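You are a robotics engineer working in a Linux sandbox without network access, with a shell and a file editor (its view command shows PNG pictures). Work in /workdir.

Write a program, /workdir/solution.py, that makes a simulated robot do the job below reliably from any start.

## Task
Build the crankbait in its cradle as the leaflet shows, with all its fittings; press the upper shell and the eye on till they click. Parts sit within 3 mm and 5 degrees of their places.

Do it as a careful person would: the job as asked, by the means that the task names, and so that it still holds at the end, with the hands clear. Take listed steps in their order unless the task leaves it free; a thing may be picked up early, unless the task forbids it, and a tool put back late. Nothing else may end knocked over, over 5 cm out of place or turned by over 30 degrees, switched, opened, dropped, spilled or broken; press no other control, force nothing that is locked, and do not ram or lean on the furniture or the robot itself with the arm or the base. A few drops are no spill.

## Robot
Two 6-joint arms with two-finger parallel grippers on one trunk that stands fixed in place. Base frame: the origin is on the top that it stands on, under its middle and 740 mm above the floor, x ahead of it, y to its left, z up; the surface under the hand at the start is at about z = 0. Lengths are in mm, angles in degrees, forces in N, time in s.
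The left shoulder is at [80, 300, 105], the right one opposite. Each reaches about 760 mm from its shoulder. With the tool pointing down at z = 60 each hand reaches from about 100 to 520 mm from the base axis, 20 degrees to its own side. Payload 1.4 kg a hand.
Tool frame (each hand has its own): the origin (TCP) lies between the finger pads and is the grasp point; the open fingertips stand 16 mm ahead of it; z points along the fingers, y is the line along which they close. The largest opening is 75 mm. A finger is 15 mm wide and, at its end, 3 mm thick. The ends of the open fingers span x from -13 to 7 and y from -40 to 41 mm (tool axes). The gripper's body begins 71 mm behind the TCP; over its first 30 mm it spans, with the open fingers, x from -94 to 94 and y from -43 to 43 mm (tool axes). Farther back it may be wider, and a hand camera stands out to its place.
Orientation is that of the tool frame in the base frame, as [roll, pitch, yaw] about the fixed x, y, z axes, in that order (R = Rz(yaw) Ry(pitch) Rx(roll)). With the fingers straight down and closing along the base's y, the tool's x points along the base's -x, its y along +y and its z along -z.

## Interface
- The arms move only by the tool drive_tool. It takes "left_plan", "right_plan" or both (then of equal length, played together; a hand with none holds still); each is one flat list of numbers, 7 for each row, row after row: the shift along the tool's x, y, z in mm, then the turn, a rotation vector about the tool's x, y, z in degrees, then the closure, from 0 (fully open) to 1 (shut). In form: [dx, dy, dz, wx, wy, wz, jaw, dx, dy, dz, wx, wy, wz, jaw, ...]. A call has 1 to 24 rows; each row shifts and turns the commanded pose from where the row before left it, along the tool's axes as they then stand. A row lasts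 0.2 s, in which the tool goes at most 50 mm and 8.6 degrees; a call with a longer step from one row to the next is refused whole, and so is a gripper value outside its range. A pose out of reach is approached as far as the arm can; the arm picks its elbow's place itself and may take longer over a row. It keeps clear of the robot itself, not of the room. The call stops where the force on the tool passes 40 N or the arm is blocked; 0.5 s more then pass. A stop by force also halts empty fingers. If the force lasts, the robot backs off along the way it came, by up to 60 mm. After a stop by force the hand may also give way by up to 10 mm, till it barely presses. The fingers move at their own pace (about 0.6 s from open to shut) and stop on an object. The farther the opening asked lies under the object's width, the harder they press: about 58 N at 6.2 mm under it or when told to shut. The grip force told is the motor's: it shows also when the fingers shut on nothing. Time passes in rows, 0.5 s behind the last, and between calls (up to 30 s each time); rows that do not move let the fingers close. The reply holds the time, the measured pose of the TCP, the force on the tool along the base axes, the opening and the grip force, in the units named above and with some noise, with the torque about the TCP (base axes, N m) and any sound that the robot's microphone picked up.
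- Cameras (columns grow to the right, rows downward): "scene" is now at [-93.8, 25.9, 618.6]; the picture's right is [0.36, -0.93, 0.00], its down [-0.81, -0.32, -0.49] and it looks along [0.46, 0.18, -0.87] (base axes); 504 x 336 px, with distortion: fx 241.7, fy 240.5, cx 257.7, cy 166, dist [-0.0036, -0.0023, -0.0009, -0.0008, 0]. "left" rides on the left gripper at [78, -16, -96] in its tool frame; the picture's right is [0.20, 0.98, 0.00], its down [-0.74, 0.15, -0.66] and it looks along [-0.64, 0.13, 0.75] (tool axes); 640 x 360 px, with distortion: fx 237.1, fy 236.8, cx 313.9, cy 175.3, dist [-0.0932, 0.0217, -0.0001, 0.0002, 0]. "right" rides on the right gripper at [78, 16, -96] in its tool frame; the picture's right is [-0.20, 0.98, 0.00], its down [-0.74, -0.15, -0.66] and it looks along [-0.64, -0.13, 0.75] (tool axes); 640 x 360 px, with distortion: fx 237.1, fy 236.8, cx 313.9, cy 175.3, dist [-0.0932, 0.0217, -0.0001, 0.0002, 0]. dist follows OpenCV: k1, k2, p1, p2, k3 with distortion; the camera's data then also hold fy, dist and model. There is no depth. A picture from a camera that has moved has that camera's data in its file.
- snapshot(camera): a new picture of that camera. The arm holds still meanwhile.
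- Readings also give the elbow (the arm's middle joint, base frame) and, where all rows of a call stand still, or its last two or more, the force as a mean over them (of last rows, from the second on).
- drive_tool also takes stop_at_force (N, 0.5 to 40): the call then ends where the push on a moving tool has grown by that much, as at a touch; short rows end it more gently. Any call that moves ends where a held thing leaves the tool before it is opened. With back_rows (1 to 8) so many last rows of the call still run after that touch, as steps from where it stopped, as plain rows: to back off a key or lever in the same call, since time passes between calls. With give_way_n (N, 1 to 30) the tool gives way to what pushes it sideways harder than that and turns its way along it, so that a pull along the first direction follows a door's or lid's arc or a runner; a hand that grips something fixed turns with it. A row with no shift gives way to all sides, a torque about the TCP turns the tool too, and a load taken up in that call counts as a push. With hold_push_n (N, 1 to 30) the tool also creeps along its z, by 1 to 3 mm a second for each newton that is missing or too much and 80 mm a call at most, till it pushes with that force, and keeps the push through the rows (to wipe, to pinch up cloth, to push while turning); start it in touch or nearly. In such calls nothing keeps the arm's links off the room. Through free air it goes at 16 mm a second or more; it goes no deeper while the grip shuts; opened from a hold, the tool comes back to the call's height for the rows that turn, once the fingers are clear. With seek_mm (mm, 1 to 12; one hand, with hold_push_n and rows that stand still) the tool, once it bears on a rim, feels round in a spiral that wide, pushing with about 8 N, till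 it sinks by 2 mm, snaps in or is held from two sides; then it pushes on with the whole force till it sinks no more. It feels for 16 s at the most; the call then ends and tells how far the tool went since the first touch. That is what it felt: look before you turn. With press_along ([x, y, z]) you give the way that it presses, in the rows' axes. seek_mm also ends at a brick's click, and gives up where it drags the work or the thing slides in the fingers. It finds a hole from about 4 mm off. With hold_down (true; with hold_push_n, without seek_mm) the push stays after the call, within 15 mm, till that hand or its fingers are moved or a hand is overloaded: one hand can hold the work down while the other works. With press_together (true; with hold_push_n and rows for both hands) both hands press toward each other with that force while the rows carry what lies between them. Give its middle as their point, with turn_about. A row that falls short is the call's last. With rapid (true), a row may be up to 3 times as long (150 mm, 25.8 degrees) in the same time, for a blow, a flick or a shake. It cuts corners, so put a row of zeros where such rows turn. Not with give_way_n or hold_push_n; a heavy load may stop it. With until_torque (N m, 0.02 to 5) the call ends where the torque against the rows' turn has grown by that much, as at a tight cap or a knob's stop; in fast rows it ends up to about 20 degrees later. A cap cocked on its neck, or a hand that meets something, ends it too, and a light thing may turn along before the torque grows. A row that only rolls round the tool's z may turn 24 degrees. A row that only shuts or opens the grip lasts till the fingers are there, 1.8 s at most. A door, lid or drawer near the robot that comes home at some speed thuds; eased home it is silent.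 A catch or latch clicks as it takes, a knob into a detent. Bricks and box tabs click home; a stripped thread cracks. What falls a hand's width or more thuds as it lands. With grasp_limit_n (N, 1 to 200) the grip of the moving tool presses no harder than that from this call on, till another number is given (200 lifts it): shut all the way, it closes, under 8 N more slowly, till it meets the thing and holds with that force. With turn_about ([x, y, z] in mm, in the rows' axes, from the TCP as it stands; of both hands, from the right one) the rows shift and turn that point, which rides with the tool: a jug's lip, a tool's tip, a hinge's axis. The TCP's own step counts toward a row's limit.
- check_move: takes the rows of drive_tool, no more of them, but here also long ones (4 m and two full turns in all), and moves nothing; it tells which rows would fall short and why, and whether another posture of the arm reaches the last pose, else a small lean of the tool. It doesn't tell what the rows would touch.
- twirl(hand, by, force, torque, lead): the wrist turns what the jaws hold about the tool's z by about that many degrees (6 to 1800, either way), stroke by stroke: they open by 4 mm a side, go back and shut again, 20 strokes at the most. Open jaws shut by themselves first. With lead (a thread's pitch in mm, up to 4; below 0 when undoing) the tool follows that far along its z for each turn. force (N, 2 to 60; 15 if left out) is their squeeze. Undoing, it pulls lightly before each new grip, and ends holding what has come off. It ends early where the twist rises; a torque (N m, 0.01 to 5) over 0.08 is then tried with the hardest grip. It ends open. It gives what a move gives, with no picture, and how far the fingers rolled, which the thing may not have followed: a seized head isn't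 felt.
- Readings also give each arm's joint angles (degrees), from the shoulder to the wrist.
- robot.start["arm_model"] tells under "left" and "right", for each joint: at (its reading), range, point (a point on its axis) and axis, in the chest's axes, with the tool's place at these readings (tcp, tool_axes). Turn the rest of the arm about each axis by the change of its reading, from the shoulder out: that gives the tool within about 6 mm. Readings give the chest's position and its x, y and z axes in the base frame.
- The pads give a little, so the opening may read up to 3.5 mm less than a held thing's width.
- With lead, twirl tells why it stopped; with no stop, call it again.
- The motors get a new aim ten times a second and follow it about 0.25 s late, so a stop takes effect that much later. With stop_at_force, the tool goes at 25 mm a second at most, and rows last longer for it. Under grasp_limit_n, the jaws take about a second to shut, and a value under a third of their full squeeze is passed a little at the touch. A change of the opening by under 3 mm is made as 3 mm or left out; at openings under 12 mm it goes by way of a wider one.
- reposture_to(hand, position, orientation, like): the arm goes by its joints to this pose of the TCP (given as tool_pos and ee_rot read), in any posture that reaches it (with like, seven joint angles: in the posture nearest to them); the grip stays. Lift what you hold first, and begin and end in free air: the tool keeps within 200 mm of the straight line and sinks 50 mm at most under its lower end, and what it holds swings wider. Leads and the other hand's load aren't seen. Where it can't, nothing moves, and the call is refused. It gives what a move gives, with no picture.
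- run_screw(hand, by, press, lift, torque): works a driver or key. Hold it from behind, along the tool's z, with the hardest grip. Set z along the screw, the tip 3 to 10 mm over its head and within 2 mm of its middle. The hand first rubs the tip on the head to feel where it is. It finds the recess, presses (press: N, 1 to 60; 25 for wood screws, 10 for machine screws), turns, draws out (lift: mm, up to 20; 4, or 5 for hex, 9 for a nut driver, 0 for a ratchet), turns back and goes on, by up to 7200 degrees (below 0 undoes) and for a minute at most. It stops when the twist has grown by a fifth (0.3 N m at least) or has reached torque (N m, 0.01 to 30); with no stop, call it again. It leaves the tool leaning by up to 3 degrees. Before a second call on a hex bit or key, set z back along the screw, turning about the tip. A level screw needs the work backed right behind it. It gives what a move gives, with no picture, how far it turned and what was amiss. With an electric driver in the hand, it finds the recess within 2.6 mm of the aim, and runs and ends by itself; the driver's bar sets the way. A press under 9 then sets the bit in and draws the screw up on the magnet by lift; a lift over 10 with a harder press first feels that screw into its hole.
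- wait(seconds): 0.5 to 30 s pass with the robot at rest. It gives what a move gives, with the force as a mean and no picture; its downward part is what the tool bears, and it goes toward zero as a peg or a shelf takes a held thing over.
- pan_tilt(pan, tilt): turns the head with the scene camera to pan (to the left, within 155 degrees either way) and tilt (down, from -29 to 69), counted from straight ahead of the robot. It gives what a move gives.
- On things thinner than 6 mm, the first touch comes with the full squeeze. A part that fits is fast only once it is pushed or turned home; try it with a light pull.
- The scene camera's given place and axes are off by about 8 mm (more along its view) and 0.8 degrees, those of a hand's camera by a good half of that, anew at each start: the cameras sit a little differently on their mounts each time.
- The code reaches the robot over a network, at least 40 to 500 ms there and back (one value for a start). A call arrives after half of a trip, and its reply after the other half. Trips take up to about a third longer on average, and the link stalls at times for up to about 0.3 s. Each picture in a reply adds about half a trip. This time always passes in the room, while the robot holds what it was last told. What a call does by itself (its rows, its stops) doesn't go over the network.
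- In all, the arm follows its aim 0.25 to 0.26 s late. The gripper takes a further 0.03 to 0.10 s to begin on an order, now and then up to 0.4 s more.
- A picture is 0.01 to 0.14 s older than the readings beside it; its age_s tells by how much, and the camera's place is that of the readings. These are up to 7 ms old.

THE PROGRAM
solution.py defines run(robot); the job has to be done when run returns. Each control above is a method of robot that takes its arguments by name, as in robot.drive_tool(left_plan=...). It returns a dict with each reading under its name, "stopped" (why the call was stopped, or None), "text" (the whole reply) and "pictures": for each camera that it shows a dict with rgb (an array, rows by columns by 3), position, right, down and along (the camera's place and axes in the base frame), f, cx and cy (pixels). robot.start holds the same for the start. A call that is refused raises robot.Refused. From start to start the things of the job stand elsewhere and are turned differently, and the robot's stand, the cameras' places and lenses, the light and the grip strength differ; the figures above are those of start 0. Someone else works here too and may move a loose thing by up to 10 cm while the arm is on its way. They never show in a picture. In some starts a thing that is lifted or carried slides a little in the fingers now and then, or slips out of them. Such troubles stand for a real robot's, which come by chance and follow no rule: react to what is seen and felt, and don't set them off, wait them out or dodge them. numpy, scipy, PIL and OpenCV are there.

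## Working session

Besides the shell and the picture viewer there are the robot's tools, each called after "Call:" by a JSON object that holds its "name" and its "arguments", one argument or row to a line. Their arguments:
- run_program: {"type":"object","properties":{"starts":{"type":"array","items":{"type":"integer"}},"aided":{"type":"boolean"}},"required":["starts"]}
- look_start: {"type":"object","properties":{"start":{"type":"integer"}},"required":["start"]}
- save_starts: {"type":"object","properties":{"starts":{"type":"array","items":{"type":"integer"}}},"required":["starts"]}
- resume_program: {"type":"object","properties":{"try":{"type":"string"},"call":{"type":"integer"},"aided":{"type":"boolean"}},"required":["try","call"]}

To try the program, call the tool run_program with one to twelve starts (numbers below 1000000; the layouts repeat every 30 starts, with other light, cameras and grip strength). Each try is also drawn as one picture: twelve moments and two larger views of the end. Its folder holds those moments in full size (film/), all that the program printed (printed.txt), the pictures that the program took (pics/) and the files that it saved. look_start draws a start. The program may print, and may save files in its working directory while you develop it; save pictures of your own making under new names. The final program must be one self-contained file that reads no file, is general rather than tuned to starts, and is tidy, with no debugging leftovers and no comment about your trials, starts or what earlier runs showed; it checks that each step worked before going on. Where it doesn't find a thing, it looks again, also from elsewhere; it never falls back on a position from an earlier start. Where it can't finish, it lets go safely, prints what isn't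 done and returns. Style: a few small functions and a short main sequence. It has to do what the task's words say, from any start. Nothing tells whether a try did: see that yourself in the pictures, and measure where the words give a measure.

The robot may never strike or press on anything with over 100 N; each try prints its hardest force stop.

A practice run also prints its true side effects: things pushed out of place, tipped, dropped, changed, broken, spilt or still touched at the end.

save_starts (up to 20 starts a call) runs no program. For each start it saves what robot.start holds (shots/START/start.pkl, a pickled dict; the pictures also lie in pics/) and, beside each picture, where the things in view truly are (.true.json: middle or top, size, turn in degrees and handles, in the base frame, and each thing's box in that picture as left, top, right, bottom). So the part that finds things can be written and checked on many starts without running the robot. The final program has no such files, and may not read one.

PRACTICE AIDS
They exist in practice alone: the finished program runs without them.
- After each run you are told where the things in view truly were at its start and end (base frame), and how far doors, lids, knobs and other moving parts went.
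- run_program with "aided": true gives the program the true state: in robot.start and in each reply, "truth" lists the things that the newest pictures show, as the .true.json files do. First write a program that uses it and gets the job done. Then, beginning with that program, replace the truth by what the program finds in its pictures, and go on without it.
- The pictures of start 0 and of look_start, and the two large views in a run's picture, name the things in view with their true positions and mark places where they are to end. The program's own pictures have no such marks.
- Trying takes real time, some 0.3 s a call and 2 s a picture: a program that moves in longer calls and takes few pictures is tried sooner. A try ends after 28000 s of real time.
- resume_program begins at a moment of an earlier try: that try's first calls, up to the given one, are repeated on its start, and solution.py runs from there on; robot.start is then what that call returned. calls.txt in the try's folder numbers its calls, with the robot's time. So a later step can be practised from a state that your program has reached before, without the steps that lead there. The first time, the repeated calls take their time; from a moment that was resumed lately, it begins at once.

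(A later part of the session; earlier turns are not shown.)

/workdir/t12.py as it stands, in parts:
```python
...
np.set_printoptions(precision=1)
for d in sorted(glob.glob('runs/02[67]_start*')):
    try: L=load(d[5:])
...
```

```bash
cd /workdir; sed -i "s/runs\/02\[67\]_start/runs\/028_start/" t12.py; python t12.py | head -30; python lv.py 028_start127 468 560 c | cut -c1-170 | head -120
```

```text
8 120 518 l lean -5 mid-eye [4.5 0.1 7.6] seen [-2.8  0.6] 0.32  [-1.7 -0.9 -8. ] 18True 
8 121 475 r lean -5 mid-eye [ 3.3 -0.8  9.4] seen [-0.9 -0.4] 0.62  [  0.8   0.3 -10.4] 19True 
8 122 464 l lean -5 mid-eye [3.6 0.4 9.3] seen [-1.8  0.8] 1.00  [-0.7 -0.7 -8.5] 18True 
8 123 510 r lean -5 mid-eye [2.8 0.7 8. ] seen [-1.7 -1.5] 0.79  [-1.6  0.1 -7.6] 18True 
8 127 512 l lean -5 mid-eye [4.7 0.9 7.2] seen [7.5 5.7] 0.08  [ -3.5  -3.9 -12. ] 15 [ -5.9  -3.8 -12.6] 24 [ -6.   -3.4 -13.7] 30False
8 127 521 l lean -5 mid-eye [3.3 1.  7.9] seen [0. 0.] 0.00  [-0.6 -0.3 -3.8] 23 [  7.8  -2.8 -12.6] 21 [  5.3  -5.1 -14.5] 27False
8 127 530 l lean -5 mid-eye [3.1 0.4 7.9] seen [10.9 -3.6] 0.15  [ -0.6   0.4 -13.2] 14 [ -3.2   0.3 -15. ] 22 [ -4.1   0.9 -16.9] 26False
8 130 550 l lean -5 mid-eye [ 4.5 -0.4  8.4] seen [-2.1 -6.4] 0.09  [-1.1  1.2 -8.2] 18 [ -1.    1.2 -10.3] 28 [  0.2   1.4 -12.3] 31False
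8 130 560 l lean -5 mid-eye [ 2.6 -2.2 11.4] seen [0. 0.] 0.00  [  0.9   2.3 -10.6] 16 [  0.9   2.4 -12.6] 24 [  2.5   4.2 -18. ] 28False
8 130 569 l lean -5 mid-eye [ 2.9 -0.6 10.1] seen [0. 0.] 0.00  [ -1.9   2.  -12.3] 16True 
8 132 560 l lean -5 mid-eye [5.  0.9 6.7] seen [0. 0.] 0.00  [ 0.7  1.4 -6.3] 19 [ 0.2  1.5 -7.5] 26True 
8 133 553 l lean -5 mid-eye [ 5.1 -0.3  9. ] seen [-2.2  0.2] 0.39  [-0.5  0.1 -9.2] 18True 
8 135 491 l lean -5 mid-eye [ 4.9 -1.6 10. ] seen [ 1.5 -6.3] 0.24  [ -1.4   3.2 -12.2] 14True 
8 144 457 r lean -5 mid-eye [ 2.3 -1.5 10.6] seen [-1.4 -2.7] 0.93  [ -2.9   1.8 -13.8] 15True 
8 146 448 l lean -5 mid-eye [ 4.6 -1.9  8.6] seen [3.4 6.6] 0.07  [-2.3  1.5 -8.6] 19True 
     #468 drive_tool left 7 t 929.8 [263.3, 187.9, 92.6] F [-1.8, -0.2, -1.3] open 0.0 42.5 
  >> press True (0, 0)
     #469 drive_tool right 1 t 931.0 [300.9, -386.3, 547.1] F [0.1, 0.0, 0.2] open 22.9 0.0 
     #470 drive_tool left 16 t 934.9 [306.2, 395.2, 543.3] F [0.7, -1.4, -2.8] open 0.0 42.5 
     #471 drive_tool right 19 t 939.5 [312.9, -202.5, 78.9] F [0.0, 0.2, 0.1] open 22.9 0.1 
#472 eye refit<pick<advance r tip [ 314.3 -199.6   64. ] o22.9 F0.1 b fit [ 307.3 -200.7   18. ] y-93.5 t0.0 s0.96 n98 true [304, -199, 22] y-122 t0
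     #473 drive_tool right 14 t 943.3 [307.9, -198.0, 57.5] F [-1.4, -0.7, -0.1] open 22.9 0.1 
#474 eye refit<pick<advance r tip [ 308.9 -194.7   42.6] o22.9 F-0.1 b fit [ 307.5 -200.7   18. ] y-94.0 t0.0 s0.96 n98 true [304, -199, 22] y-122 t0
     #475 drive_tool right 7 t 945.8 [306.5, -200.6, 39.6] F [-0.8, 0.7, -1.0] open 22.9 0.1 
     #476 drive_tool right 3 t 947.0 [307.3, -201.0, 37.6] F [1.0, -0.2, -0.6] open 22.9 0.1 
     #477 drive_tool right 1 t 948.2 [307.3, -201.0, 37.5] F [0.8, 0.7, 0.8] open 10.4 43.0 
#478 eye pick<advance<advance r tip [ 307.8 -196.5   22.3] o10.4 F0.8 b 
     #479 drive_tool right 7 t 950.6 [309.8, -201.8, 75.6] F [-0.2, 1.1, 0.3] open 10.4 43.6 
#480 eye track<pick<advance r tip [ 310.8 -198.1   60.8] o10.4 F0.3 b fit [ 310.7 -202.5   56.6] y-94.1 t0.9 s0.88 n51 true [307, -201, 60] y-122 t1
     #481 drive_tool right 12 t 954.6 [206.6, 187.2, 99.8] F [-3.3, -4.4, -2.1] open 10.4 43.1 
#482 eye track<hover<insert r tip [206.3 192.2  80.5] o10.4 F-2.1 cu fit [209.6 189.6  76.3] y-42.9 t1.8 s0.78 n51 true [202, 191, 81] y-71 t2
     #483 drive_tool right 14 t 959.1 [209.3, 186.0, 65.3] F [-1.2, -2.3, -1.3] open 10.4 42.8 
#484 eye watch<line_up<work_in r tip [210.  190.1  45.6] o10.4 F-1.3 cu 
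     #485 drive_tool right 12 t 962.7 [208.3, 187.8, 65.5] F [-0.7, -0.7, -0.9] open 10.4 43.0 
     #486 drive_tool right 12 t 965.7 [206.0, 187.6, 62.5] F [1.6, 1.4, -0.4] open 10.4 42.6 
#487 eye watch<line_up<work_in r tip [207.  191.4  42.3] o10.4 F-0.4 cu 
     #488 drive_tool right 12 t 969.3 [208.1, 187.0, 62.1] F [0.1, -0.9, 0.6] open 10.4 43.3 
     #489 drive_tool right 12 t 972.3 [208.2, 190.1, 70.0] F [-1.0, -2.3, 0.0] open 10.4 43.5 
     #490 drive_tool right 12 t 975.3 [204.6, 187.6, 64.9] F [-2.4, -3.7, -1.6] open 10.4 43.2 
#491 eye watch<line_up<work_in r tip [205.6 191.5  45.3] o10.4 F-1.6 cu 
     #492 drive_tool right 12 t 979.0 [208.1, 190.4, 69.9] F [-0.9, -2.2, -1.2] open 10.4 43.2 
     #493 drive_tool right 12 t 982.0 [206.9, 189.9, 73.3] F [-0.9, -1.6, 0.1] open 10.4 43.3 
     #494 drive_tool right 12 t 985.0 [207.6, 187.7, 62.0] F [0.6, 1.1, 0.3] open 10.4 43.3 
#495 eye watch<line_up<work_in r tip [207.3 192.3  42.3] o10.4 F0.3 cu 
     #496 drive_tool right 3 t 986.9 [206.8, 189.2, 61.7] F [-1.8, -2.7, -0.6] open 10.4 43.1 
     #497 drive_tool right 12 t 989.9 [207.7, 189.2, 61.7] F [0.5, 0.7, 0.6] open 10.4 43.3 
#498 eye watch<work_in<g r tip [208.2 193.5  42.3] o10.4 F0.6 cu 
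  >> work_in True [-0.1  0.4  4.1] q [ 62.  47.  60.  68.  69. 112.]
     #499 drive_tool right 2 t 991.6 [207.9, 189.3, 62.2] F [-1.3, -1.7, -0.3] open 10.4 43.6 
     #500 drive_tool right 1 t 992.6 [208.5, 190.7, 64.8] F [-0.7, -0.7, -0.3] open 14.6 0.0 
     #501 drive_tool right 7 t 994.6 [209.9, 188.9, 99.5] F [-1.5, -2.7, -0.9] open 22.6 0.0 
     #502 drive_tool right 3 t 996.5 [189.9, 96.9, 87.1] F [3.9, 4.2, 0.1] open 22.6 0.1 
#503 eye view<seated<g r tip [186.  101.1  67.9] o22.6 F0.1 c 
     #504 drive_tool right 22 t 1002.8 [305.6, -388.4, 540.5] F [0.7, 1.2, -0.4] open 22.6 0.0 
     #505 reposture_to left 0 t 1003.7 [306.0, 389.5, 543.2] F [1.1, 1.0, 2.0] open 0.0 42.9 
     #506 drive_tool left 23 t 1009.1 [189.5, 172.7, 81.3] F [0.0, 0.0, 1.6] open 0.0 42.0 
#507 eye view<seated<g l tip [193.7 161.7  66.8] o0.0 F1.6 cbu fit [210.  188.9  32.9] y-0.0 t2.6 s0.56 n140 true [204, 193, 42] y-74 t0
  >> seated True
     #508 drive_tool left 1 t 1011.1 [189.2, 172.9, 81.0] F [-1.5, -0.1, 1.4] open 0.0 42.5 
     #509 drive_tool left 18 t 1015.5 [200.4, 193.4, 94.7] F [-1.5, -0.3, -0.5] open 0.0 42.5 
#510 eye hover<press<g l tip [207.4 187.2  76.1] o0.0 F-0.5 cbu 
     #511 drive_tool left 14 t 1019.6 [200.4, 192.9, 68.7] F [0.7, -0.4, -0.4] open 0.0 42.7 
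#512 eye press<g<<genexpr> l tip [207.4 187.7  50.2] o0.0 F-0.4 cbu 
     #513 drive_tool left 23 t 1025.6 [203.9, 189.0, 56.7] F [-0.4, -0.7, 15.4] open 0.0 43.1 
     #514 drive_tool left 23 t 1030.8 [206.3, 189.2, 56.1] F [-0.6, 0.8, 24.4] open 0.0 41.9 
     #515 drive_tool left 23 t 1036.0 [206.4, 189.6, 55.0] F [-1.2, 0.8, 30.3] open 0.0 42.0 
     #516 drive_tool left 8 t 1038.2 [206.5, 189.4, 90.3] F [0.4, -0.2, 0.7] open 0.0 42.8 
  >> press False (0, 0)
     #517 drive_tool left 1 t 1039.4 [206.4, 189.5, 90.3] F [-0.9, -0.3, 0.1] open 0.0 42.0 
     #518 drive_tool left 6 t 1041.4 [208.5, 189.5, 94.7] F [1.7, -0.8, 0.4] open 0.0 42.0 
#519 eye hover<press<g l tip [215.9 184.8  77.4] o0.0 F0.4 c 
     #520 drive_tool left 14 t 1045.3 [201.5, 189.2, 68.5] F [-0.8, 0.5, -0.5] open 0.0 42.5 
#521 eye press<g<<genexpr> l tip [208.8 185.3  50.9] o0.0 F-0.5 c 
     #522 drive_tool left 23 t 1051.1 [202.1, 189.4, 64.7] F [-0.4, 0.1, 22.8] open 0.0 42.2 
     #523 drive_tool left 23 t 1056.3 [198.0, 181.7, 55.9] F [-1.4, -3.1, 21.2] open 0.0 42.1 
     #524 drive_tool left 24 t 1061.7 [201.4, 181.9, 54.0] F [-2.6, -3.8, 26.9] open 0.0 42.3 
     #525 drive_tool left 8 t 1063.9 [202.5, 179.0, 89.8] F [0.9, 1.7, 0.0] open 0.0 42.2 
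  >> press False (0, 0)
     #526 drive_tool left 1 t 1065.2 [202.2, 179.1, 89.9] F [-0.9, 0.5, -0.5] open 0.0 41.8 
     #527 drive_tool left 5 t 1067.0 [207.1, 183.2, 95.2] F [1.7, -0.4, 1.0] open 0.0 42.2 
#528 eye hover<press<g l tip [214.3 178.7  79.4] o0.0 F1.0 c 
     #529 drive_tool left 14 t 1071.2 [202.9, 187.6, 67.1] F [0.1, 0.8, -0.1] open 0.0 42.0 
#530 eye press<g<<genexpr> l tip [210.5 184.   50.8] o0.0 F-0.1 c 
     #531 drive_tool left 23 t 1076.9 [202.7, 188.3, 53.9] F [1.3, 0.6, 14.2] open 0.0 42.6 
     #532 drive_tool left 23 t 1082.1 [203.5, 190.8, 52.1] F [-1.2, -1.3, 22.0] open 0.0 42.5 
     #533 drive_tool left 24 t 1087.5 [203.1, 191.8, 50.2] F [-1.0, -0.8, 26.0] open 0.0 42.0 
     #534 drive_tool left 8 t 1089.7 [202.9, 190.4, 87.0] F [-0.5, -0.2, -0.5] open 0.0 42.9 
  >> press False (0, 0)
     #535 drive_tool left 4 t 1091.6 [209.8, 225.3, 104.9] F [0.4, -0.1, 0.4] open 0.0 42.3 
#536 eye view<examine<find l tip [216.  223.   88.2] o0.0 F0.4 cu fit [257.6 163.5  49.9] y3.1 t178.4 s0.26 n114 true [151, 268, 6] y8 t90
     #537 drive_tool left 21 t 1099.1 [148.0, 244.8, 76.0] F [-1.1, 2.3, -0.3] open 0.0 41.8 
     #538 drive_tool left 7 t 1101.1 [153.4, 244.0, 111.0] F [-0.5, 0.0, -0.5] open 0.0 42.1 
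     #539 reposture_to left 0 t 1102.4 [150.9, 244.4, 111.8] F [1.5, -0.7, 0.6] open 0.0 42.3 
     #540 drive_tool left 8 t 1104.9 [182.6, 286.5, 71.8] F [-0.2, 0.0, 2.2] open 0.0 42.6 
#541 eye view<examine<find l tip [185.7 286.3  51.6] o0.0 F2.2 cu fit [159.7 262.9  -2.6] y93.4 t84.0 s0.90 n97 true [151, 268, 6] y8 t90
     #542 drive_tool left 10 t 1108.6 [232.8, 288.3, 63.2] F [1.5, -0.3, -0.1] open 0.0 42.4 
#543 eye view<examine<find l tip [242.5 291.4  50.1] o0.0 F-0.1 c fit [159.4 262.5   5.1] y78.7 t81.6 s0.58 n122 true [151, 268, 6] y8 t90
     #544 drive_tool left 7 t 1116.3 [234.7, 289.5, 99.2] F [-1.3, -0.4, 0.0] open 0.0 42.6 
     #545 drive_tool left 10 t 1119.4 [186.1, 285.9, 77.9] F [0.0, -0.2, 0.1] open 0.0 42.8 
#546 eye view<examine<find l tip [189.6 285.8  58. ] o0.0 F0.1 cu fit [159.7 262.7   1.5] y98.6 t84.4 s0.91 n98 true [151, 268, 6] y8 t90
     #547 drive_tool left 17 t 1124.6 [235.8, 270.5, 55.7] F [1.1, 0.2, 0.9] open 0.0 41.8 
#548 eye view<examine<find l tip [244.1 265.4  43. ] o0.0 F0.9 cu fit [159.7 261.5   5.5] y85.9 t83.8 s0.65 n120 true [151, 268, 6] y8 t90
     #549 drive_tool left 7 t 1131.1 [236.3, 270.9, 92.5] F [-0.9, -0.8, 0.6] open 0.0 42.5 
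     #550 drive_tool left 17 t 1135.8 [191.1, 282.1, 75.7] F [-0.9, 0.5, 0.2] open 0.0 42.5 
#551 eye view<examine<find l tip [195.4 281.3  56.3] o0.0 F0.2 cu fit [159.5 262.9  -0.8] y87.3 t83.7 s0.96 n122 true [151, 268, 6] y8 t90
     #552 drive_tool left 15 t 1140.8 [236.2, 279.6, 49.6] F [2.9, -1.3, 0.5] open 0.0 42.2 
#553 eye view<examine<find l tip [244.1 273.5  35.1] o0.0 F0.5 c fit [159.6 260.6   4.6] y127.9 t83.0 s0.73 n125 true [151, 268, 6] y8 t90
     #554 drive_tool left 7 t 1148.1 [237.5, 278.8, 84.5] F [0.1, -0.6, -0.5] open 0.0 41.7 
     #555 drive_tool left 15 t 1152.5 [197.1, 288.2, 70.6] F [0.5, -0.7, 0.9] open 0.0 42.5 
#556 eye view<examine<find l tip [199.  287.6  50.1] o0.0 F0.9 cu fit [158.  265.9  -3.4] y-4.6 t174.4 s0.57 n114 true [151, 268, 6] y8 t90
     #557 drive_tool left 8 t 1156.2 [238.8, 277.9, 61.0] F [0.4, -0.2, 0.2] open 0.0 42.1 
#558 eye view<examine<find l tip [248.6 279.8  47.2] o0.0 F0.2 cu fit [159.6 262.6   4.7] y86.2 t86.4 s0.60 n122 true [151, 268, 6] y8 t90
     #559 drive_tool left 7 t 1163.1 [239.5, 277.7, 98.2] F [-1.2, -0.6, -1.3] open 0.0 42.8 
     #560 drive_tool left 8 t 1166.0 [190.4, 285.6, 76.2] F [-1.0, -0.2, 0.3] open 0.0 42.8 
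```

```bash
cd /workdir && wc -l src/*.py && cat src/z_main.py
```

```text
   77 src/a_geo.py
  112 src/b_shape.py
  151 src/c_models.py
  220 src/d_fit.py
  285 src/e_arm.py
  162 src/f_parts.py
  112 src/g_bench.py
  173 src/h_plan.py
  343 src/i_find.py
  316 src/j_skills.py
  109 src/z_main.py
 2060 total


# ---------------------------------------------------------------- the job

def recover(bench):
    """After trouble: lifts the hands clear, and keeps them from the postures in which they met it."""
    for arm in bench.arms:
        if not arm.parked and arm.T[2, 3] < 90:
            arm.snags.append(arm.q)
            with contextlib.suppress(Trouble):
                rise(arm)


def accept(bench, part):
    """Takes a part to be done. A shell is a landmark from then on."""
    part.placed, part.tries = True, 0
    if part.shell:
        bench.mark(part, part.goal)
    bench.bumps[:] = -1
    for arm in bench.arms:
        arm.snags.clear()


def in_place(bench, part):
    """Whether a part lies in its seat. If it does not, it is then known how it lies."""
    if part.flat and part.anchor is bench.board:
        return False
    if part.inserted and not part.balked and seated(bench, part):
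        return True
    find(bench, part)
    T = part.T
    if norm(part.middle - moved(part.goal, part.shape.middle)) > 5:
        level_off(bench, part)
    elif not part.balked:
        part.doubt()
        if seated(bench, part):
            return True
        part.put(T)
    return False


def place(bench, part):
    """Carries a held part on. One that has balked is set down, and what may have been in its way is checked."""
    if not part.balked:
        part.balked = not carry(bench, part)
        return
    part.balked = False
    for other in bench.parts:
        if other.placed and (other is part.host or part.shape is UPPER):
            other.doubt()
    carry(bench, part, aside=True)


def advance(bench, part):
    """Brings a part one step nearer to being done."""
    for arm in bench.arms:
        if arm.load and arm.load is not part:
            carry(bench, arm.load, aside=True)
    if part.held:
        place(bench, part)
    elif bench.snapped(part):
        accept(bench, part)
    elif not in_place(bench, part):
        pick(bench, part)
        place(bench, part)
    elif part.spots and not any(press(bench, part, spot) for spot in part.spots):
        part.balked = True
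    else:
        accept(bench, part)


def assemble(bench):
    while part := next((part for part in bench.parts if not part.placed), None):
        part.tries += 1
        if part.tries > 20:
            raise Trouble(f'the {part.name} would not go in')
        try:
            if not bench.surveyed or part.tries == 11:
                get_bearings(bench)
            advance(bench, part)
        except (Trouble, ValueError) as trouble:
            print(f'{trouble}; trying again')
            part.flat = False
            recover(bench)


def withdraw(bench):
    """Sets down what a hand still holds, and takes both hands away."""
    for arm in bench.arms:
        with contextlib.suppress(Trouble):
            if arm.load:
                carry(bench, arm.load, aside=True)
        with contextlib.suppress(Trouble):
            if arm.load:
                let_down(bench, arm)
        with contextlib.suppress(Trouble):
            park(bench, arm)


def run(robot):
    bench = Bench(robot)
    try:
        for arm in bench.arms:
            calibrate(arm)
        assemble(bench)
    except Trouble as trouble:
        print(f'Stopped: {trouble}. Not done:', ', '.join(part.name for part in bench.parts if not part.placed))
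    finally:
        withdraw(bench)
```

```bash
cd /workdir && cat src/j_skills.py
```

```text
# ---------------------------------------------------------------- handling the parts

def calibrate(arm):
    """Finds from how the fingers show where a camera truly sits on its hand, and what colour the mat has in it."""
    views, T = [], inv(arm.mount)
    for opening in (75, 50, 25):
        arm.set_jaws(opening)
        picture = arm.snapshot()
        picture.camera = at()
        views.append((picture, fingers(arm.opening)))
    cov = upright(T, 4, 4, 8, .4, .4, .4)
    firsts = [locate(*views[-1], [at(z=z) @ T], cov, 20).T for z in range(-25, 26, 5)]
    arm.mount = inv(best(fit(views, first, cov, (6, 4, 3, 2, 1.5), T) for first in firsts).T)
    hues = picture.hues()
    cast = np.median(sample(hues, picture.pixels(moved(inv(arm.mount), views[-1][1].inner))[None])[0], 0) - (.2, .11)
    for reach in (.08, .05):
        cast = np.median(np.vstack([hues[norm(hues - cast, axis=2) < reach], cast]), 0)
    arm.cast = cast


def refit(bench, arm, part, reach):
    """Fits a lying part anew from where the hand is."""
    sigmas = (reach / 4, reach / 4, *((.1, .1, .1) if part.flat else (3, 3, 3)), reach / 3)
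    found = locate(bench.look(arm), part.shape, [part.T], sigmas, reach)
    if found.score < (.35 if part.slug else .45):
        raise Trouble(f'the {part.name} is not where it was')
    part.put(found.T, part.anchor)


def in_hand(offset, *sigmas):
    """A spread along the tool's axes and about the pads, told in the axes of what they hold."""
    J = np.array([unstep(inv(offset) @ PADS @ step(d) @ inv(PADS) @ offset) for d in .01 * np.eye(6)]).T / .01
    return J @ spread(*sigmas) @ J.T


def slip(part, offset):
    """How a part at an offset from the tool has moved between the pads since they closed."""
    return unstep(inv(PADS) @ offset @ part.grip.T @ PADS)


def clamped(part, swing=0):
    """A part's pose in the tool frame as the pads allow it: slid along them or swung about them, and no more."""
    return PADS @ turn(y=swing) @ step(slip(part, part.offset) * [1, 0, 1, 0, 1, 0]) @ inv(PADS) @ inv(part.grip.T)


def track(bench, arm):
    """Sees how a part sits in the fingers. Round parts show little of that, so it takes more to move them."""
    part, picture = arm.load, bench.look(arm)
    twist = 1 if part.shape is LIP else 3
    cov = in_hand(part.offset, *((.7, .7, .1, .1, .1, 1) if part.round else (.3, .5, .3, 1, 3, twist)))
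    found = fit([(picture, part.shape)], part.T, cov, (2.5, 2, 1.5), arm.T @ clamped(part))
    if found.score < .85:
        swung = [arm.T @ clamped(part, swing) for swing in range(-24, 25, 8)]
        slid = locate(picture, part.shape, swung, in_hand(part.offset, 2.5, .5, 2.5, 1, 6, twist), 10)
        gain = slid.score * min(1, slid.count / max(found.count, 1)) - found.score
        swing = norm(unstep(inv(part.T) @ slid.T)[3:])
        possible = swing < 13 if part.round else abs(slip(part, inv(arm.T) @ slid.T)[[3, 5]]).max() < 2.7 * twist
        if possible and gain > (.15 if part.round else .03) + swing / 100:
            found = slid
    if found.score > (.62 if part.round else .5):
        part.put(found.T, arm)
    return picture


def release(bench, arm):
    """Stops pushing, lets a part settle between the loosened fingers, and lifts them clear."""
    part, arm.load, opening = arm.load, None, arm.opening
    arm.play([arm.q] * 2)
    if part:
        part.put(part.T)
        arm.set_jaws(opening + 4.5)
    arm.gape = opening + 2 * GAP
    rise(arm)


def rise(arm):
    for height in (HOVER, HOVER / 2, HOVER / 4):
        if arm.solve(at(z=height) @ arm.T)[1] > -1:
            return arm.move(at(z=height) @ arm.T, 8)


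def gap_under(arm, T, heights):
    """How far a hand and what it holds would be over a height map in a pose."""
    return -sunk([heights], T[None], cloud(arm))[0][0]


def descend(arm, T, touch):
    """Goes down to a pose and makes up for how far the hand lags, or goes on till the fingertips touch the floor."""
    if touch:
        return arm.move(at(z=-4) @ T, 4)
    lag = 0
    for leeway in (.7, .7, 2, 2, 2):
        arm.move(at(z=-lag) @ T, 5)
        miss = arm.T[2, 3] - T[2, 3]
        if miss < leeway or lag > 6:
            break
        lag += min(miss, 1 + miss / 3)


def poke(bench, point, lift):
    """The arm and the tool pose that best bring the shut fingertips to a point, as squarely as can be."""
    ways = np.array(list(itertools.product(range(0, 360, 15), range(-30, 41, 5))))
    tools, ground = np.array([pinch(*point, point[2], yaw, lean) for yaw, lean in ways]), bench.ground()
    costs = np.array([effort(arm, at(z=lift) @ tools, -2 * GAP, ground) + (ways[:, 1] + 3) ** 2 / 20 + arm.parked
                      for arm in bench.arms])
    a, k = np.unravel_index(costs.argmin(), costs.shape)
    if not np.isfinite(costs[a, k]):
        raise Trouble('no fingertip gets there')
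    bench.arms[a].set_jaws(0, 30)
    return bench.arms[a], tools[k]


def rake(bench, part):
    """Shoves a part with the shut fingers over free ground, if it can toward the middle of the nearer arm's reach."""
    middle, floor, body = part.middle, bench.floor(part), grown(bench.solid([part]), 5)
    inward = (bench.arms[int(middle[1] < 0)].links.points[0] - middle) * (1, 1, 0)
    corners, options = moved(part.T, part.shape.corners), []
    higher = np.maximum(floor, bench.bumps) > corners[:, 2].min() + 7
    for yaw in range(-165, 181, 15):
        way = moved(turn(z=yaw), unit(inward * (norm(inward) - 260)))
        behind = middle - np.arange(120)[:, None] * way
        start = behind[(body[cells(behind)] > 0).sum() + 8]
        swept = [start + level(circle(0, 0, 9), 0), corners + 20 * way, corners + 45 * way]
        options.append((sum(higher[cells(points)].mean() for points in swept) + abs(yaw) / 900, start, way))
    _, start, way = min(options, key=lambda option: option[0])
    arm, T = poke(bench, np.r_[start[:2], grown(floor, 8)[cells(start)] + 1], 0)
    travel(bench, arm, at(z=HOVER) @ T)
    arm.settle(at(z=20) @ T)
    descend(arm, T, part.small)
    T = at(*60 * way) @ T
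    arm.move(at(z=max(9 * part.shell, 4 - gap_under(arm, T, floor))) @ T, 3)
    arm.move(at(*-6 * way) @ arm.T)
    rise(arm)


def pick(bench, part):
    try:
        arm, grip, pose, _, _ = route(bench, part)
    except Trouble:
        if part.anchor is None and bench.solid([bench.cradle])[cells(part.middle)] < 0:
            rake(bench, part)
        raise
    part.put(pose, part.anchor)
    arm.set_jaws(grip.width + 2 * GAP)
    travel(bench, arm, at(z=HOVER) @ part.T @ grip.T)
    refit(bench, arm, part, 20)
    for _ in range(3):
        arm.settle(at(z=23 if part.shell else 18) @ part.T @ grip.T)
        refit(bench, arm, part, 8)
        if norm((part.T @ grip.T - arm.T)[:2, 3]) < 2.5:
            break
    descend(arm, part.T @ grip.T, not part.shell and gap_under(arm, part.T @ grip.T, bench.floor(part)) < 1.5)
    if (arm.T - part.T @ grip.T)[2, 3] > (4 if part.shape is EYE else 6):
        for x, y, z in moved(arm.T, [(1, side * arm.opening / 2, 16) for side in (1, -1)]) if part.shell else ():
            heap(bench.bumps, prism(circle(x, y, 7), -1, z + 3))
        raise Trouble(f'the fingers did not get down to the {part.name}')
    arm.set_jaws(0, 60 if part.hook else 45)
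    if not .4 * grip.width < arm.opening or abs(arm.opening - grip.width + 1.5) > (7 if part.shell else 3):
        release(bench, arm)
        raise Trouble(f'the fingers missed the {part.name}')
    bench.look(arm)
    part.offset = step(unstep(inv(arm.T) @ part.T @ grip.T) * [1, 0, 1, 0, 1, 0]) @ inv(grip.T)
    part.anchor, part.grip, part.flat, part.clicks = arm, grip, False, bench.clicks
    arm.load, arm.gripping = part, arm.opening
    height = part.middle[2]
    rise(arm)
    if part.middle[2] < height + 5:
        release(bench, arm)
        raise Trouble(f'the {part.name} does not come up')
    track(bench, arm)


class Seat:
    """The place that a held part goes to, and the tool poses over it."""

    def __init__(self, part, T, host=None):
        self.part, self.host, self.offset = part, host, inv(host.T) @ T if host else T

    @property
    def T(self):
        return self.host.T @ self.offset if self.host else self.offset

    def over(self, z, entry=np.eye(4)):
        return at(z=z) @ self.T @ entry @ inv(self.part.offset)

    def miss(self):
        return (self.part.T - self.T)[:3, 3]


def watch(bench, arm):
    return bench.look(arm) if arm.load.round or arm.load.shape is HANGER else track(bench, arm)


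def hover(bench, arm, T):
    """Takes a hand over the cradle, and looks where that is."""
    travel(bench, arm, T)
    (track if arm.load else Bench.look)(bench, arm)
    if not bench.oriented:
        check_cradle(bench, arm)
        travel(bench, arm, T)


def line_up(bench, arm, seat, *place, leeway=.7):
    """Brings a held part to a place over its seat, till the camera shows it there."""
    for _ in range(4):
        arm.settle(seat.over(*place))
        watch(bench, arm)
        if norm(((seat.over(*place) - arm.T) @ seat.part.offset)[:2, 3]) < leeway:
            break


def hook_in(bench, arm, part, seat, attempt):
    """Dips one corner of a part into its recess, pushes it into the corner there, and levels it.

    A part that has not caught slides on past its seat under that push.
    """
    for share in (1, .7, .45):
        entry = step(unstep(part.hook.entry) * share)
        if arm.solve(seat.over(part.depth, entry))[1] > 1:
            break
    line_up(bench, arm, seat, part.depth + 3, entry, leeway=1.2)
    way, dip = np.sign(part.hook.slide), seat.over(part.depth - 3.8 - attempt, entry)
    push = 2.3 * seat.T[:3, :3] @ way - UP
    home = at(*seat.T[:3, :3] @ part.hook.slide * share) @ dip
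    arm.bear(moved(part.offset, part.hook.corner), (dip, 0 * UP, 5), (home, push, 6), (home, push, 2),
             (seat.over(max(part.depth - 6, 0)), push, 5), (seat.over(0), push, 3), (seat.over(0), push - 2 * UP, 3))
    watch(bench, arm)
    miss = seat.T[:3, :3].T @ seat.miss() - .6 * way
    return norm(miss[:2]) < part.hook.leeway and miss[2] < max(part.depth - 6, 3.8)


def work_in(bench, arm, part, seat):
    """Lowers a part into its seat with a wiggle. If it stands on the rim instead, that shows how deep it is held."""
    line_up(bench, arm, seat, part.depth + 4)
    arm.move(seat.over(part.depth - 1), 2)
    arm.wiggle(seat.over(max(part.depth - 5, part.rise - 1.5)))
    ray = unit(seat.T[:3, 3] - watch(bench, arm).eye)
    if part.shape is EYE:
        return norm(seat.miss()[:2]) < 1.8
    if seat.miss()[2] > part.depth - 1.6:
        part.put(at(*ray * np.clip(.7 * (part.depth - seat.miss()[2]) / ray[2], -2, 2)) @ part.T, arm)
        return False
    arm.wiggle(seat.over(part.rise - 1.5))
    watch(bench, arm)
    return seat.miss()[2] < part.depth - (3 if part.slug else 6 if part.spots else 4)


def insert(bench, arm, part, end):
    """Brings a held part over its seat and puts it in; false if it will not go.

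    A slug may have swung in the fingers unseen, so it is also tried a little to either side.
    """
    place, across = inv(part.host.T) @ end, unit(np.cross((end @ inv(part.offset))[:3, 1], UP))
    for attempt, aside in enumerate((0, .7, 2, -2) if part.slug else (0, .7, 0)):
        seat = Seat(part, at(*aside * across - part.rise * UP) @ part.host.T @ place, part.host)
        hover(bench, arm, seat.over(HOVER))
        went = hook_in(bench, arm, part, seat, attempt) if part.hook else work_in(bench, arm, part, seat)
        if went or bench.snapped(part):
            release(bench, arm)
            part.doubt()
            return True
        arm.play([arm.q] * 2)
        rise(arm)
    return False


def set_down(bench, arm, part, end):
    seat = Seat(part, end)
    travel(bench, arm, seat.over(HOVER / 2))
    track(bench, arm)
    arm.settle(seat.over(5))
    track(bench, arm)
    arm.move(seat.over(-4), 1.5)
    release(bench, arm)


def let_down(bench, arm):
    """Lowers what a hand holds on whatever lies beneath, and lets go."""
    drop = gap_under(arm, arm.T, np.maximum(bench.solid(), bench.floor(arm.load)))
    with contextlib.suppress(Trouble):
        arm.move(at(z=-drop - 3) @ arm.T, 5)
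    release(bench, arm)


def carry(bench, part, aside=False):
    """Takes a held part to its seat, or to the mat where this grip won't do; false if it balks at its seat."""
    try:
        arm, _, _, end, seat = route(bench, part, aside)
    except Trouble:
        let_down(bench, part.anchor)
        raise
    if seat:
        return insert(bench, arm, part, end)
    set_down(bench, arm, part, end)
    return True


def press(bench, part, spot):
    """Pushes on a spot of a part with the shut fingers, their edge a little past it; true once the part has clicked."""
    point = moved(part.goal, [*spot, part.shape.corners[:, 2].max()])
    arm, T = poke(bench, point, 6)
    tip = moved(inv(T), point)
    aim = inv(part.goal) @ T @ at((tip[0] - PADS[0, 3]) / 2.8)
    hover(bench, arm, at(z=HOVER) @ part.goal @ aim)
    arm.settle(at(z=9) @ part.goal @ aim)
    bench.look(arm)
    touch = at(z=-1) @ part.goal @ aim
    for force in (18, 28, 34):
        arm.bear(tip, (touch, 0 * UP, 7), (touch, -force * UP, 10), (touch, -force * UP, 6))
        if bench.snapped(part):
            break
    arm.snags.append(arm.q)
    rise(arm)
    return bench.snapped(part)
```

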